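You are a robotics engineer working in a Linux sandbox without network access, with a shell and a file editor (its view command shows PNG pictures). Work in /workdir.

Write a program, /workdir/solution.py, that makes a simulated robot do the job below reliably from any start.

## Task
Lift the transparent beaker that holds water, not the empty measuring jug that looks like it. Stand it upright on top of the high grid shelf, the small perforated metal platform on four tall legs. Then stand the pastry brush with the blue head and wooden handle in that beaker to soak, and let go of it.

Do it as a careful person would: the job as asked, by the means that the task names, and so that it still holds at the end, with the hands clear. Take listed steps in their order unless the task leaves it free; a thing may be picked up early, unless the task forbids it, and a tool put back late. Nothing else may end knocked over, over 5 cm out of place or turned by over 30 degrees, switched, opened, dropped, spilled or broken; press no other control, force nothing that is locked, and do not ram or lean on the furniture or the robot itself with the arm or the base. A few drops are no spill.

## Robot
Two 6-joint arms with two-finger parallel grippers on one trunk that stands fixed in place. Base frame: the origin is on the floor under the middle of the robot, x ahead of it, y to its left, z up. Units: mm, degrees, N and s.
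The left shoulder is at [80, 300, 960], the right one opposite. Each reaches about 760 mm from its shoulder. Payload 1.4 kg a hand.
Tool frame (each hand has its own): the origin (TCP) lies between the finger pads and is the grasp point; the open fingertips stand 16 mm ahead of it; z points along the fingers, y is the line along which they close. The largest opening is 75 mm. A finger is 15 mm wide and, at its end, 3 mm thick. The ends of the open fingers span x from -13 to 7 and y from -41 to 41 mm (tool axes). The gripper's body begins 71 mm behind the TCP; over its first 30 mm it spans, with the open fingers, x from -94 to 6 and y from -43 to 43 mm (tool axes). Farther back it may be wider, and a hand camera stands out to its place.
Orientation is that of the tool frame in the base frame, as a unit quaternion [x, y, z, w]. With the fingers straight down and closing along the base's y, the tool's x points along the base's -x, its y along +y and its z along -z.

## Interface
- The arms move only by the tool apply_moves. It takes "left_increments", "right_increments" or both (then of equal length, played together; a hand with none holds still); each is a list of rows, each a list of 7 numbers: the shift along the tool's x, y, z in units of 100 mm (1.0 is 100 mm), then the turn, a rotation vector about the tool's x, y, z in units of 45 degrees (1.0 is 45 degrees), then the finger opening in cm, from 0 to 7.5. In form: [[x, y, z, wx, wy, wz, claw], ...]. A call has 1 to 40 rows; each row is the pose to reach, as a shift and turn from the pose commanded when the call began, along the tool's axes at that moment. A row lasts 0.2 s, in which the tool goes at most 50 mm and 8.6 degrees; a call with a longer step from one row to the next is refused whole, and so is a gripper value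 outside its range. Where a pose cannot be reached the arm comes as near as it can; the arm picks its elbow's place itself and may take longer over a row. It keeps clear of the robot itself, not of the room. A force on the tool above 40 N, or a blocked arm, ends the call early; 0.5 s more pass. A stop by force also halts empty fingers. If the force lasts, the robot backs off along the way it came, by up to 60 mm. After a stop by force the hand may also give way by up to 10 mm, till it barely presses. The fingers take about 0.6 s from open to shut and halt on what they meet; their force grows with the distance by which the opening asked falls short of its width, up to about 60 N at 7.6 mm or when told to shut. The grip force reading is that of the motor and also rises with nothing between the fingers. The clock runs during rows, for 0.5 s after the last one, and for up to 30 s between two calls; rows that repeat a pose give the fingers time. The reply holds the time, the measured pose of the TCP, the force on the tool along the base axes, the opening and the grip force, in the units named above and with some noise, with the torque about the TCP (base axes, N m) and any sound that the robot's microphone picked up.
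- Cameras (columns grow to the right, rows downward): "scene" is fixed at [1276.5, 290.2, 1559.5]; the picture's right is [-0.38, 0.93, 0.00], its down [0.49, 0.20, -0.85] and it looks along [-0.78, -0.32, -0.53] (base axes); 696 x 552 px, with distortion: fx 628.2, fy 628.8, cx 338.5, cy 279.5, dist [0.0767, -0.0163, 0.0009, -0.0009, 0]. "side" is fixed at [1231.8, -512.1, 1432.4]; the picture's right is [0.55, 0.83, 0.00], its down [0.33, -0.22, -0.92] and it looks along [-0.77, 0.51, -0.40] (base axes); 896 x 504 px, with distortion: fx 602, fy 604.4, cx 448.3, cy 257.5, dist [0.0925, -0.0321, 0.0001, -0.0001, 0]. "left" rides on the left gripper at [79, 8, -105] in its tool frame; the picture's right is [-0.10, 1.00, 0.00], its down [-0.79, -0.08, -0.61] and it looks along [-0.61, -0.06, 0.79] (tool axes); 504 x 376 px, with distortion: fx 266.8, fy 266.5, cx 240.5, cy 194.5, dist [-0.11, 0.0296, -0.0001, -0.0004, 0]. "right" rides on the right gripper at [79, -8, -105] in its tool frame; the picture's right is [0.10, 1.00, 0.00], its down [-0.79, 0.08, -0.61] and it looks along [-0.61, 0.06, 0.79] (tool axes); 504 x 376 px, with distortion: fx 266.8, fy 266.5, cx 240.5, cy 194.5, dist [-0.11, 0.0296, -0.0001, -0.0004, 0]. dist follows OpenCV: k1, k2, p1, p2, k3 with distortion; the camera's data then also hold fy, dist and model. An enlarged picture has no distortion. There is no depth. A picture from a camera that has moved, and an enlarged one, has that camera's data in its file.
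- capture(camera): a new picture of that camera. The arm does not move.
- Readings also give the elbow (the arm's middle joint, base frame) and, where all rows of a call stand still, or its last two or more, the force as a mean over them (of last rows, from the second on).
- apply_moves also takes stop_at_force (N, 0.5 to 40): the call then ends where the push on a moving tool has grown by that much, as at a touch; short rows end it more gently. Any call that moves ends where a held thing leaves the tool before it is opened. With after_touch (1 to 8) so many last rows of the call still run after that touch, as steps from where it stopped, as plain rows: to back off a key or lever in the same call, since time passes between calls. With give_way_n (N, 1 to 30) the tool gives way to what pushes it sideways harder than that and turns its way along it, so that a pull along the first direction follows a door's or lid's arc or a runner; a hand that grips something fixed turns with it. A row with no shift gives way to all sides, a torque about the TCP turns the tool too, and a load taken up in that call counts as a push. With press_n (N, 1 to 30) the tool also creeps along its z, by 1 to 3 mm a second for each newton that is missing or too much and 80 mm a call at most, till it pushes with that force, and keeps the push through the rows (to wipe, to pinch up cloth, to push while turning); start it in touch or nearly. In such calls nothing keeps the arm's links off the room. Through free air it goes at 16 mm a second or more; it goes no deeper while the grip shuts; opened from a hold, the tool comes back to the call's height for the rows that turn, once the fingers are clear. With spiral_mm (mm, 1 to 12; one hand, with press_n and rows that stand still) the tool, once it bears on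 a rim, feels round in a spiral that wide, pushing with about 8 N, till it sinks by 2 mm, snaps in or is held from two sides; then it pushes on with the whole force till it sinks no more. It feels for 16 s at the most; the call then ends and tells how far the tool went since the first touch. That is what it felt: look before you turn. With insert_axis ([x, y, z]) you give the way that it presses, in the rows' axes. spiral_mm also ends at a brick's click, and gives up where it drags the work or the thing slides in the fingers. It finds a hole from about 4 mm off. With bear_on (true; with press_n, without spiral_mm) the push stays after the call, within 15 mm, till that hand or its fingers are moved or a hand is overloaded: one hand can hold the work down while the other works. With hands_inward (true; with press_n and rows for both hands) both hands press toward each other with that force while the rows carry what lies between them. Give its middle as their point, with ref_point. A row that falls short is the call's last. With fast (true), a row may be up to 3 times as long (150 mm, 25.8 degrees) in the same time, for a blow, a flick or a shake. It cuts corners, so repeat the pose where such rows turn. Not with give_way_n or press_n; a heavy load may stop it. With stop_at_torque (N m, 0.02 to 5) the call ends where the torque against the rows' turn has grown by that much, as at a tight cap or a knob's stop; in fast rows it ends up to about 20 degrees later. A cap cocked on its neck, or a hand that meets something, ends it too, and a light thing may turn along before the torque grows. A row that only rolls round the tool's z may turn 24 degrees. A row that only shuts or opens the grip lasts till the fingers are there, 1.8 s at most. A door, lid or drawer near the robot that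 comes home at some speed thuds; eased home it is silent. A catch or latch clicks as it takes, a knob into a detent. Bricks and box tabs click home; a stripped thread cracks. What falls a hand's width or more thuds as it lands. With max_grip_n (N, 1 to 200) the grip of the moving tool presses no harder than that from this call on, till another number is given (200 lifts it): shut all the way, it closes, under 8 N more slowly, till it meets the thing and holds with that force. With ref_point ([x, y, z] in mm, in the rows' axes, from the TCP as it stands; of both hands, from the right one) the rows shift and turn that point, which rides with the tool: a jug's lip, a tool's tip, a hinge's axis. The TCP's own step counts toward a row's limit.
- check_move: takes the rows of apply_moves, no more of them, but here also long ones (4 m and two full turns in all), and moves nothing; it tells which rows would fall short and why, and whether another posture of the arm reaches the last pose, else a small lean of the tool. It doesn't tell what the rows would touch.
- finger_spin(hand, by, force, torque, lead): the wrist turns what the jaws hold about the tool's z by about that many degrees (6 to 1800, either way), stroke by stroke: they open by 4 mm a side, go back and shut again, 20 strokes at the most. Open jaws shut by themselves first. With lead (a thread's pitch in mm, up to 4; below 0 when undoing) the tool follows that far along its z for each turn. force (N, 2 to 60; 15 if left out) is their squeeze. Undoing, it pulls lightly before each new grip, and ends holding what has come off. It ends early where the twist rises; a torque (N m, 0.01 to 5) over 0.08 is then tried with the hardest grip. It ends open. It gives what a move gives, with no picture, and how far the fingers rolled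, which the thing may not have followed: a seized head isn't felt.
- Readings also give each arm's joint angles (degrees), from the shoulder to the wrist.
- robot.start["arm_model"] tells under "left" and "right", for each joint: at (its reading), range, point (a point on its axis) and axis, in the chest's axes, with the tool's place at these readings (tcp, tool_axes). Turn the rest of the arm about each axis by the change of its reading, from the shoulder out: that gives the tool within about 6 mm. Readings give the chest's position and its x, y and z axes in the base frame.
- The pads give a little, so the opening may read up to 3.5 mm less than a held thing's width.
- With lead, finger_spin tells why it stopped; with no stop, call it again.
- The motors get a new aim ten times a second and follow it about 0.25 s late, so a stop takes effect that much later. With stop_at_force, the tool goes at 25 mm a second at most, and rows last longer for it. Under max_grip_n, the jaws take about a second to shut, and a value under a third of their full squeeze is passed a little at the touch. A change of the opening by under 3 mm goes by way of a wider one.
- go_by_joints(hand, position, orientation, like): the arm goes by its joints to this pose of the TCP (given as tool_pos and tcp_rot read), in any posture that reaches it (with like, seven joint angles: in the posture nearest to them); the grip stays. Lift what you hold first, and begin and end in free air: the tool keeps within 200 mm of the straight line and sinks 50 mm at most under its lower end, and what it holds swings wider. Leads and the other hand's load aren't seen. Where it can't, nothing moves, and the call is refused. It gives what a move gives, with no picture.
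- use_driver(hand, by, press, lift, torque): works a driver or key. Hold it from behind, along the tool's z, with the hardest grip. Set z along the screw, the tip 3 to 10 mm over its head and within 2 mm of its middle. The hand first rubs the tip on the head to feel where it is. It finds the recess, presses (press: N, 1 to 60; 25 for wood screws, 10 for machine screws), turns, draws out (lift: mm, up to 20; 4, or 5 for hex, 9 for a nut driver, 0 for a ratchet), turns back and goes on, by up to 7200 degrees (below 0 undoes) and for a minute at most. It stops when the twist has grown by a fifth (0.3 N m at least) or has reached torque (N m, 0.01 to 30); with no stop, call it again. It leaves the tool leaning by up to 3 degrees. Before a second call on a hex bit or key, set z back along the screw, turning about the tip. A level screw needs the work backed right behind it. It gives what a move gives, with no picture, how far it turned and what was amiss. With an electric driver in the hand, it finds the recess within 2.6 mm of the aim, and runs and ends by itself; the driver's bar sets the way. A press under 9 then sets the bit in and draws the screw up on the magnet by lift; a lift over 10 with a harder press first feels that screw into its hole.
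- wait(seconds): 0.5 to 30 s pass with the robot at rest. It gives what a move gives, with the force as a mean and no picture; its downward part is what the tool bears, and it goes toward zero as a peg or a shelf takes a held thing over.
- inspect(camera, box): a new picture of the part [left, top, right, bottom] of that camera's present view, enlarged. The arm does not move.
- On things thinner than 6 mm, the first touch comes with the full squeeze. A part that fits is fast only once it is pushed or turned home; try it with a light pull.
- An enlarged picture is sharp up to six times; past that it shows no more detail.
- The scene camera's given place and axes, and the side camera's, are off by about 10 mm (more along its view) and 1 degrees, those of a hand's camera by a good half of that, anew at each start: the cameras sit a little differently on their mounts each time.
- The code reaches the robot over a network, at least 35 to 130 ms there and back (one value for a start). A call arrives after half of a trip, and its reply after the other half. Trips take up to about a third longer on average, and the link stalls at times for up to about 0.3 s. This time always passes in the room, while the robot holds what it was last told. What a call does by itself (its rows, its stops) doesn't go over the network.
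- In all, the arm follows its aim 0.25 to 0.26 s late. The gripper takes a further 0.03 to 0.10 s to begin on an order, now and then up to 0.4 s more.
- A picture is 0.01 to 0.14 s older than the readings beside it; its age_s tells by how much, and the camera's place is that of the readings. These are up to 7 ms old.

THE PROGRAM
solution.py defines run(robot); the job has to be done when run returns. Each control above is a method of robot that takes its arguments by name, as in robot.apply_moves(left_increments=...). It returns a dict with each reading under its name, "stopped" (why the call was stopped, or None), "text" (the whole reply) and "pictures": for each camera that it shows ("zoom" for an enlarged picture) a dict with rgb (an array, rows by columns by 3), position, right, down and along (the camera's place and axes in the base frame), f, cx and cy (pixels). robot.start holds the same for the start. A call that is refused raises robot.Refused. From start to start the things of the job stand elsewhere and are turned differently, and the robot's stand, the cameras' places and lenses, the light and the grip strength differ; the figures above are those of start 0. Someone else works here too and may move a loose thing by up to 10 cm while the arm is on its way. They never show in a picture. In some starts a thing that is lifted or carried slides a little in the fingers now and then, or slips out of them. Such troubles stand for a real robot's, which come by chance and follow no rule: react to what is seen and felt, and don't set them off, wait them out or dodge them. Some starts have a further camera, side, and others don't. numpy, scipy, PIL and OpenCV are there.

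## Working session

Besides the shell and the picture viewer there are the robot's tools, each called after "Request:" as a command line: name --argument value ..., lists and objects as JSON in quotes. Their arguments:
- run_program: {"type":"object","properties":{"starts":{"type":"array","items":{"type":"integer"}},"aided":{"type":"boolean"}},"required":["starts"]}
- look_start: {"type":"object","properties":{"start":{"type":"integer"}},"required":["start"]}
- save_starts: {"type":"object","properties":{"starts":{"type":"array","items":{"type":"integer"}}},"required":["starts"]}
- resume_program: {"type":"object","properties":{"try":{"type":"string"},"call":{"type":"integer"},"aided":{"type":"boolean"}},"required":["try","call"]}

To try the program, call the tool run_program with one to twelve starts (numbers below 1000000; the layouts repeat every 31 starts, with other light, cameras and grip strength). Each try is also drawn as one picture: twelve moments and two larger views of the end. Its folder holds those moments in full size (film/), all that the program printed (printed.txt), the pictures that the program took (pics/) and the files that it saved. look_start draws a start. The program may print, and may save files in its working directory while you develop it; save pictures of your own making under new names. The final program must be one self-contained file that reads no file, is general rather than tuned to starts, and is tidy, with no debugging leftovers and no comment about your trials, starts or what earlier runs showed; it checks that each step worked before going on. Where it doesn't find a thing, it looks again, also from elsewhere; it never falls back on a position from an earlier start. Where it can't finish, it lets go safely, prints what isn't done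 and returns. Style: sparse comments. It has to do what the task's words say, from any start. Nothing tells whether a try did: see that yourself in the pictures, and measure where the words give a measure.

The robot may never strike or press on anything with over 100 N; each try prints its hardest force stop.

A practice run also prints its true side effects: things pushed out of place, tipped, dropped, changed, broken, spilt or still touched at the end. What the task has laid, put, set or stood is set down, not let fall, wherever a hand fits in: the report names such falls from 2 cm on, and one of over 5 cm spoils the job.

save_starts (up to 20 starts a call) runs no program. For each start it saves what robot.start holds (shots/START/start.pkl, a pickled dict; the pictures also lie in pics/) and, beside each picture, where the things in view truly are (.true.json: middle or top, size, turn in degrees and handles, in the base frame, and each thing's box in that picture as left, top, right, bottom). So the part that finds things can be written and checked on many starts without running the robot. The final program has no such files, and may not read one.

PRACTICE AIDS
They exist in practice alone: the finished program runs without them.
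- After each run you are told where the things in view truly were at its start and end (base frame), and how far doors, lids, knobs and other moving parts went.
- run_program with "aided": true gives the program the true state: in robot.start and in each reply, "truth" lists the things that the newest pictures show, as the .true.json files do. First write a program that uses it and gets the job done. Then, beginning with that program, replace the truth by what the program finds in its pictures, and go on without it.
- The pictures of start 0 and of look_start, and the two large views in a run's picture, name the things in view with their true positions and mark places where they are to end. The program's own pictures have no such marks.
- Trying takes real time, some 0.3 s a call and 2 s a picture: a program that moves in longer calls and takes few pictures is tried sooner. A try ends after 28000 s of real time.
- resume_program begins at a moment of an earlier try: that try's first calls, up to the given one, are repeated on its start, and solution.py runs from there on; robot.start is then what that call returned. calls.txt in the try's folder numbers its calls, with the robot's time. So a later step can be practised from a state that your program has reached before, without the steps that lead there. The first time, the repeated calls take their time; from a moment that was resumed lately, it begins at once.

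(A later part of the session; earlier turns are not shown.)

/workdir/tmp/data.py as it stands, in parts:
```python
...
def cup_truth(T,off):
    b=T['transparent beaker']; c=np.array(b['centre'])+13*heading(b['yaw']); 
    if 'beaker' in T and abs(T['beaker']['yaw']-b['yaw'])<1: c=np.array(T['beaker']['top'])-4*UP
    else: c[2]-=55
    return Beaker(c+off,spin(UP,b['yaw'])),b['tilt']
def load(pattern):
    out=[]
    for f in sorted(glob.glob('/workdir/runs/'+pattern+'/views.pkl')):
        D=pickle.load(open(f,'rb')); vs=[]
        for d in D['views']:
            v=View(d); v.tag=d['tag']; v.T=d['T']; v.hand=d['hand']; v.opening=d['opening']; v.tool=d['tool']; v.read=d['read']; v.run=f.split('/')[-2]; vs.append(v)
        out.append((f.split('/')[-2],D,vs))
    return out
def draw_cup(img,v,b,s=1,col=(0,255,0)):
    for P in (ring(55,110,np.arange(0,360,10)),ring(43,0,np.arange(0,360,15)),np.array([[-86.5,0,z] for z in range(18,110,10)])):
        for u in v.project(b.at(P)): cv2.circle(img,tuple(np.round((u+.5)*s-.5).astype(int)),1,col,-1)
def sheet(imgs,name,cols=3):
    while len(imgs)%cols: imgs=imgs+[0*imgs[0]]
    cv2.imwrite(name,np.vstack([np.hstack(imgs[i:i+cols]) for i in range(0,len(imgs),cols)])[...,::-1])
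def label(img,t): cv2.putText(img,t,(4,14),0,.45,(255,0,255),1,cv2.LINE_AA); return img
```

Request:
run_program --starts '[2,18,29,0,8,23]' --aided true

```text
start 2: the program ran to its end; ended at 424 s after 155 calls; force stops 0; side effects: none; picture: runs/018_start2/film.png
truly, at the start (base frame, mm): transparent beaker middle [775.0, -71.0, 928.0], turned 91.0 degrees; high grid shelf top [631.0, -252.0, 1041.0], turned 0.0 degrees; pastry brush middle [620.0, 103.0, 866.0], turned -104.0 degrees; beaker top [775.0, -58.0, 877.0], turned 91.0 degrees; measuring cup middle [757.0, 296.0, 877.0], turned 0.0 degrees; wax paper box lid middle [772.0, 520.0, 919.0], turned to 18.6 degrees (shut 0.0, open 130.0); wax paper box middle [769.0, 532.0, 886.0], turned 18.0 degrees; wax paper roll middle [768.0, 534.0, 883.0], turned 18.0 degrees
truly, at the end (base frame, mm): transparent beaker middle [647.0, -250.0, 1096.0], turned 71.0 degrees; high grid shelf top [631.0, -252.0, 1041.0], turned 0.0 degrees; pastry brush middle [620.0, 103.0, 866.0], turned -104.0 degrees; beaker top [651.0, -238.0, 1045.0], turned 71.0 degrees
truly, parts that move: wax paper box lid turns from 0 (shut) to 130 (open) degrees: 18.6 at the start, 18.6 to 18.6 on the way, 18.6 at the end
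off [-1.3 -1.   0.1] 6
    found 91.0 0 [775.0, -58.0, 877.0] seen [774.4 -58.9 877.7] 92 views 8
plan right 24.0 [ 35.9  36.  108.6] pitch 15 1.8 1.1 [698.2 -74.8 873.7] 47
    sight ev 0.65 handle 0.00/0.00 moved [-2.2  0.6 -0.7] tilt 0
    sight ev 0.68 handle 0.00/0.00 moved [ 0.2 -0.9 -0. ] tilt 0
    shut 82.0 3 [774.0, -62.0, 879.0]  open 4.9
    raised 82.0 4 [770.0, -61.0, 890.0] thinks [768.6 -59.5 891.1] open 4.9
    sight ev 0.57 handle 0.00/0.00 moved [ 1.8 -4.3  1.1] tilt 2
    hover 40.0 7 [706.0, -73.0, 884.0] thinks [698.  -74.8 890.9] open 4.1
    borne 41.0 6 [705.0, -74.0, 881.0]  open 3.8
    found 66.0 0 [710.0, -68.0, 877.0] seen [710.3 -71.6 877.7] 68 views 13
plan right 24.0 [ 38.4  37.9 102.5] pitch 25 6.5 6.5 [ 629.7 -252.9 1041.6] 60
    sight ev 0.74 handle 0.00/0.00 moved [-0.7  2.   0.6] tilt 0
    sight ev 0.71 handle 0.00/0.00 moved [-1.   1.4  0.4] tilt 0
    shut 66.0 1 [708.0, -64.0, 877.0]  open 6.8
    raised 67.0 2 [703.0, -63.0, 908.0] thinks [700.7 -70.1 911.6] open 6.7
    sight ev 0.68 handle 0.00/0.00 moved [5.  7.6 0.4] tilt 3
    hover 66.0 8 [652.0, -237.0, 1083.0] thinks [ 630.  -251.5 1085.4] open 5.0
    borne 66.0 9 [655.0, -239.0, 1051.0]  open 4.9
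    found 71.0 0 [651.0, -238.0, 1045.0] seen [ 651.2 -238.8 1044.6] 70 views 18

start 18: the program ran to its end; ended at 560 s after 201 calls; force stops 0; side effects: none; picture: runs/018_start18/film.png
truly, at the start (base frame, mm): transparent beaker middle [768.0, -27.0, 928.0], turned 106.0 degrees; high grid shelf top [631.0, -202.0, 1041.0], turned 0.0 degrees; pastry brush middle [598.0, 31.0, 866.0], turned 96.0 degrees; beaker top [764.0, -14.0, 877.0], turned 106.0 degrees; measuring cup middle [757.0, 346.0, 877.0], turned 0.0 degrees; measuring cup middle [821.0, 158.0, 875.0], turned 63.0 degrees; measuring cup middle [828.0, 163.0, 882.0], turned 63.0 degrees
truly, at the end (base frame, mm): transparent beaker middle [627.0, -206.0, 1096.0], turned 66.0 degrees; pastry brush middle [598.0, 31.0, 866.0], turned 96.0 degrees; beaker top [632.0, -194.0, 1045.0], turned 66.0 degrees
truly, parts that move: wax paper box lid turns from 0 (shut) to 130 (open) degrees: 18.6 at the start, 18.6 to 18.6 on the way, 18.6 at the end; upright clamp screw turns from 0 (shut) to 3700 (open) degrees: 7.3 at the start, 7.3 to 7.3 on the way, 7.3 at the end; upright clamp handle slides from 0 (shut) to -43 (open) mm: 0 at the start, 0 to 0 on the way, 0 at the end; upright clamp pad slides from -58 (shut) to 42 (open) mm: 0.1 at the start, 0.1 to 0.1 on the way, 0.1 at the end
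off [ 0.9 -1.8 -1.2] 7
    found 106.0 0 [764.0, -14.0, 877.0] seen [762.8 -13.7 876.8] 106 views 9
plan right 24.0 [-41.3  29.6 110. ] pitch 12 0.7 -0.2 [703.7  -0.5 871.6] 91
    sight ev 0.89 handle 0.40/0.40 moved [-1.1  1.3  0.6] tilt 0
    sight ev 1.26 handle 0.80/0.80 moved [ 1.8 -2.9  0.6] tilt 0
    shut 111.0 2 [764.0, -12.0, 878.0]  open 4.0
    raised 111.0 3 [761.0, -13.0, 886.0] thinks [759.7 -17.4 887.5] open 4.2
    sight ev 0.90 handle 0.78/0.80 moved [-0.1  4.6 -3.1] tilt 1
    hover 95.0 3 [706.0, 6.0, 887.0] thinks [703.    2.8 889.1] open 4.2
    borne 95.0 3 [705.0, 7.0, 878.0]  open 4.2
    found 89.0 0 [705.0, 6.0, 877.0] seen [703.9   4.1 876.6] 91 views 14
plan right 24.0 [ 38.4  37.9 102.5] pitch 25 6.5 6.1 [ 631.9 -203.7 1039.6] 70
    sight ev 0.53 handle 0.00/0.00 moved [-0.4 -1.7  0.1] tilt 0
    sight ev 0.44 handle 0.00/0.00 moved [-2.9  2.7  0.1] tilt 0
    shut 87.0 1 [699.0, 10.0, 877.0]  open 7.1
the right arm was stopped: stopped in row 15 (right hand): the held thing left the tool; the commanded pose is now the measured one
    found 90.0 0 [680.0, 31.0, 877.0] seen [679.1  29.9 876.3] 91 views 19
plan right 24.0 [ 38.4  37.9 102.5] pitch 25 6.5 6.5 [ 631.8 -203.7 1039.6] 70
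    sight ev 0.54 handle 0.00/0.00 moved [-1.9  0.5  0.5] tilt 0
    sight ev 0.42 handle 0.00/0.00 moved [-2.1 -4.6 -1.2] tilt 0
    shut 86.0 3 [679.0, 30.0, 878.0]  open 7.1
    raised 87.0 4 [666.0, 33.0, 907.0] thinks [665.3  22.2 907.4] open 6.6
    sight ev 0.49 handle 0.00/0.00 moved [-0.4 11.   0.1] tilt 3
    hover 66.0 3 [634.0, -192.0, 1081.0] thinks [ 630.4 -202.7 1082.1] open 6.5
    borne 66.0 3 [632.0, -194.0, 1047.0]  open 6.5
    found 66.0 0 [632.0, -194.0, 1045.0] seen [ 631.6 -195.2 1044.3] 67 views 24

start 29: the program ran to its end; ended at 343 s after 112 calls; force stops 0; side effects: none; picture: runs/018_start29/film.png
truly, at the start (base frame, mm): transparent beaker middle [692.0, -32.0, 928.0], turned 159.0 degrees; high grid shelf top [581.0, -202.0, 1041.0], turned 0.0 degrees; pastry brush middle [582.0, 187.0, 866.0], turned 76.0 degrees; beaker top [680.0, -27.0, 877.0], turned 159.0 degrees; measuring cup middle [707.0, 346.0, 877.0], turned 0.0 degrees; measuring cup middle [771.0, 158.0, 875.0], turned 63.0 degrees; measuring cup middle [778.0, 163.0, 882.0], turned 63.0 degrees; wax paper box lid middle [722.0, 570.0, 919.0], turned to 18.6 degrees (shut 0.0, open 130.0); wax paper box middle [719.0, 582.0, 886.0], turned 18.0 degrees; wax paper roll middle [718.0, 584.0, 883.0], turned 18.0 degrees
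truly, at the end (base frame, mm): transparent beaker middle [600.0, -204.0, 1096.0], turned 159.0 degrees; high grid shelf top [581.0, -202.0, 1041.0], turned 0.0 degrees; pastry brush middle [582.0, 187.0, 866.0], turned 76.0 degrees; beaker top [588.0, -199.0, 1045.0], turned 159.0 degrees
truly, parts that move: wax paper box lid turns from 0 (shut) to 130 (open) degrees: 18.6 at the start, 18.6 to 18.6 on the way, 18.6 at the end
off [ 0.  -0.1  1.4] 6
    found 159.0 0 [680.0, -27.0, 877.0] seen [676.9 -26.7 876.4] 159 views 9
plan right 24.0 [ 37.3 -39.3 100.1] pitch 30 7.0 7.0 [ 581.9 -201.9 1041.2] 150
    sight ev 0.80 handle 0.48/0.70 moved [3.8 3.3 2.3] tilt 0
    sight ev 0.83 handle 0.74/1.00 moved [-0.1 -0.8 -2.4] tilt 0
    shut 166.0 1 [686.0, -23.0, 877.0]  open 5.7
    raised 166.0 1 [677.0, -26.0, 906.0] thinks [671.6 -28.3 907.5] open 5.6
    sight ev 1.13 handle 0.93/1.00 moved [ 6.4  7.  -0.8] tilt 1
    hover 159.0 2 [590.0, -198.0, 1080.0] thinks [ 583.  -202.  1083.5] open 4.6
    borne 159.0 1 [588.0, -199.0, 1046.0]  open 4.6
    found 159.0 0 [588.0, -199.0, 1045.0] seen [ 586.5 -200.2 1043.7] 159 views 14

start 0: the program ran to its end; ended at 352 s after 113 calls; force stops 0; side effects: none; picture: runs/018_start0/film.png
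truly, at the start (base frame, mm): transparent beaker middle [770.0, -71.0, 928.0], turned -4.0 degrees; high grid shelf top [631.0, -252.0, 1041.0], turned 0.0 degrees; pastry brush middle [568.0, -30.0, 866.0], turned -98.0 degrees; measuring cup middle [757.0, 296.0, 877.0], turned 0.0 degrees; wax paper box lid middle [772.0, 520.0, 919.0], turned to 18.6 degrees (shut 0.0, open 130.0); wax paper box middle [769.0, 532.0, 886.0], turned 18.0 degrees; wax paper roll middle [768.0, 534.0, 883.0], turned 18.0 degrees
truly, at the end (base frame, mm): transparent beaker middle [619.0, -252.0, 1096.0], turned 5.0 degrees; high grid shelf top [631.0, -252.0, 1041.0], turned 0.0 degrees; pastry brush middle [568.0, -30.0, 866.0], turned -98.0 degrees; beaker top [632.0, -251.0, 1045.0], turned 5.0 degrees
truly, parts that move: wax paper box lid turns from 0 (shut) to 130 (open) degrees: 18.6 at the start, 18.6 to 18.6 on the way, 18.6 at the end
off [ 0.6 -0.5  1. ] 8
    found -4.0 0 [783.0, -72.0, 877.0] seen [782.2 -72.2 877.7] -5 views 10
plan right 34.0 [-86.5   0.   70. ] pitch 25 9.6 9.6 [ 631.3 -252.4 1042.4] 5
    sight ev 0.71 handle 0.98/1.00 moved [-0.6  0.3 -0.2] tilt 0
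    sight ev 0.72 handle 0.97/1.00 moved [ 0.2 -0.  -1.3] tilt 0
    shut -4.0 0 [783.0, -72.0, 877.0]  open 17.3
    raised -4.0 0 [776.0, -74.0, 909.0] thinks [773.5 -74.1 907.8] open 17.3
    sight ev 0.66 handle 0.57/0.60 moved [ 4.  -0.4  4.2] tilt 1
    hover 6.0 1 [635.0, -251.0, 1092.0] thinks [ 630.8 -252.8 1087.1] open 17.3
    borne 5.0 0 [632.0, -251.0, 1045.0]  open 17.3
    found 5.0 0 [632.0, -251.0, 1045.0] seen [ 631.7 -251.6 1044.1] 6 views 15

start 8: the program ran to its end; ended at 372 s after 116 calls; force stops 0; side effects: none; picture: runs/018_start8/film.png
truly, at the start (base frame, mm): transparent beaker middle [733.0, -25.0, 928.0], turned 173.0 degrees; high grid shelf top [631.0, -202.0, 1041.0], turned 0.0 degrees; pastry brush middle [592.0, 96.0, 866.0], turned -86.0 degrees; beaker top [720.0, -23.0, 877.0], turned 173.0 degrees; measuring cup middle [757.0, 346.0, 877.0], turned 0.0 degrees; measuring cup middle [821.0, 158.0, 875.0], turned 63.0 degrees; measuring cup middle [828.0, 163.0, 882.0], turned 63.0 degrees
truly, at the end (base frame, mm): transparent beaker middle [663.0, -188.0, 1096.0], turned 175.0 degrees; high grid shelf top [631.0, -202.0, 1041.0], turned 0.0 degrees; pastry brush middle [592.0, 96.0, 866.0], turned -86.0 degrees; beaker top [649.0, -187.0, 1045.0], turned 175.0 degrees; measuring cup middle [828.0, 163.0, 882.0], turned 63.0 degrees; measuring cup middle [821.0, 158.0, 875.0], turned 63.0 degrees
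truly, parts that move: wax paper box lid turns from 0 (shut) to 130 (open) degrees: 18.6 at the start, 18.6 to 18.6 on the way, 18.6 at the end
off [ 0.8 -0.6 -1.1] 7
    found 173.0 0 [720.0, -23.0, 877.0] seen [718.4 -22.3 876.5] 174 views 9
plan right 24.0 [ 37.9 -38.4 102.5] pitch 25 6.4 5.7 [ 631.9 -202.6 1039.9] 160
    sight ev 0.58 handle 0.44/0.50 moved [ 5.4  0.5 -0.6] tilt 0
    sight ev 0.62 handle 0.64/0.90 moved [-0.8  1.3  2.7] tilt 0
    shut 174.0 1 [719.0, -22.0, 877.0]  open 7.9
    raised 174.0 1 [711.0, -24.0, 914.0] thinks [715.  -24.5 912.6] open 7.8
    sight ev 0.93 handle 0.85/0.95 moved [-1.5  2.1  3.4] tilt 0
    hover 167.0 10 [651.0, -188.0, 1086.0] thinks [ 632.4 -201.5 1084.1] open 5.3
    borne 167.0 10 [653.0, -189.0, 1052.0]  open 5.2
    found 175.0 0 [649.0, -187.0, 1045.0] seen [ 647.3 -188.  1044.5] 179 views 14

start 23: the program ran to its end; ended at 678 s after 232 calls; force stops 0; side effects: none; picture: runs/018_start23/film.png
truly, at the start (base frame, mm): transparent beaker middle [755.0, -81.0, 928.0], turned -104.0 degrees; high grid shelf top [631.0, -252.0, 1041.0], turned 0.0 degrees; pastry brush middle [628.0, 95.0, 866.0], turned -174.0 degrees; beaker top [752.0, -94.0, 877.0], turned -104.0 degrees; measuring cup middle [757.0, 296.0, 877.0], turned 0.0 degrees; wax paper box lid middle [772.0, 520.0, 919.0], turned to 18.6 degrees (shut 0.0, open 130.0); wax paper box middle [769.0, 532.0, 886.0], turned 18.0 degrees; wax paper roll middle [768.0, 534.0, 883.0], turned 18.0 degrees
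truly, at the end (base frame, mm): transparent beaker middle [641.0, -234.0, 1096.0], turned -106.0 degrees; high grid shelf top [631.0, -252.0, 1041.0], turned 0.0 degrees; pastry brush middle [628.0, 95.0, 866.0], turned -174.0 degrees; beaker top [638.0, -246.0, 1045.0], turned -106.0 degrees
truly, parts that move: wax paper box lid turns from 0 (shut) to 130 (open) degrees: 18.6 at the start, 18.6 to 18.6 on the way, 18.6 at the end
off [-0.7 -1.2 -0.3] 6
    found -104.0 0 [752.0, -94.0, 877.0] seen [753.1 -93.5 877.2] -105 views 8
plan right 24.0 [-38.  -38.2 104.2] pitch 22 5.8 4.9 [ 629.7 -252.4 1041. ] -125
    sight ev 0.63 handle 0.29/0.60 moved [-2.  -1.8  0.1] tilt 0
    sight ev 0.48 handle 0.26/1.00 moved [2.9 3.  2.6] tilt 0
the beaker is not where it should be
    found -104.0 0 [752.0, -94.0, 877.0] seen [751.1 -92.9 878. ] -102 views 12
plan right 24.0 [-41.1 -34.8 104.2] pitch 22 5.8 5.3 [ 629.7 -252.4 1041. ] -120
    sight ev 0.77 handle 0.36/0.56 moved [-1.8 -1.2 -1.3] tilt 0
    sight ev 1.00 handle 0.87/1.00 moved [3.9 0.9 2.5] tilt 0
    shut -106.0 2 [752.0, -94.0, 877.0]  open 7.4
    raised -105.0 3 [744.0, -92.0, 910.0] thinks [744.4 -95.1 910.5] open 6.8
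    sight ev 0.26 handle 0.29/0.93 moved [-0.3  1.1 -0. ] tilt 2
    borne -99.0 7 [765.0, -84.0, 882.0]  open 5.3
the beaker is not where it should be
    found -91.0 0 [762.0, -86.0, 877.0] seen [762.7 -87.4 876.7] -91 views 17
plan right 24.0 [-45.9 -27.8 107.2] pitch 17 4.2 3.4 [ 629.7 -252.1 1041.1] -110
    sight ev 0.69 handle 0.42/0.60 moved [0.1 1.5 0.6] tilt 0
    sight ev 1.06 handle 0.91/0.95 moved [3.3 0.9 3.5] tilt 0
    shut -91.0 1 [762.0, -85.0, 877.0]  open 6.8
the right arm was stopped: stopped in row 14 (right hand): the held thing left the tool; the commanded pose is now the measured one
    found -87.0 0 [757.0, -79.0, 877.0] seen [756.1 -80.6 876.4] -87 views 22
plan right 24.0 [-46.2 -27.5 105.8] pitch 20 5.0 4.1 [ 629.8 -252.4 1040.6] -110
    sight ev 0.68 handle 0.48/0.60 moved [ 3.5 -1.4  1.3] tilt 0
    sight ev 1.21 handle 0.84/0.93 moved [-1.2  3.3 -0.4] tilt 0
    shut -86.0 2 [757.0, -78.0, 878.0]  open 6.0
    raised -85.0 2 [750.0, -74.0, 901.0] thinks [750.5 -81.1 906.9] open 5.3
    sight ev 0.82 handle 0.82/1.00 moved [ 2.7  8.1 -2.8] tilt 3
    hover -106.0 2 [636.0, -243.0, 1081.0] thinks [ 629.4 -250.1 1084.1] open 5.3
    borne -106.0 2 [638.0, -246.0, 1046.0]  open 5.5
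    found -106.0 0 [638.0, -246.0, 1045.0] seen [ 637.3 -245.4 1044.5] -107 views 27
```

```bash
cd /workdir && cat > tmp/v8.py <<'EOF'
from data import *
imgs=[]
for n,D,V in load('018_start23')+load('018_start18'):
    S=[v for v in V if v.tag=='sight']
    for v in (S[:6] if '23' in n else S[3:6]):
        im=v.rgb.copy(); b,t=cup_truth(v.T,D['off']); draw_cup(im,v,b); imgs.append(label(im,n))
sheet(imgs,'tmp/m.png',3)
EOF
python tmp/v8.py
```

```text
(no output)
```

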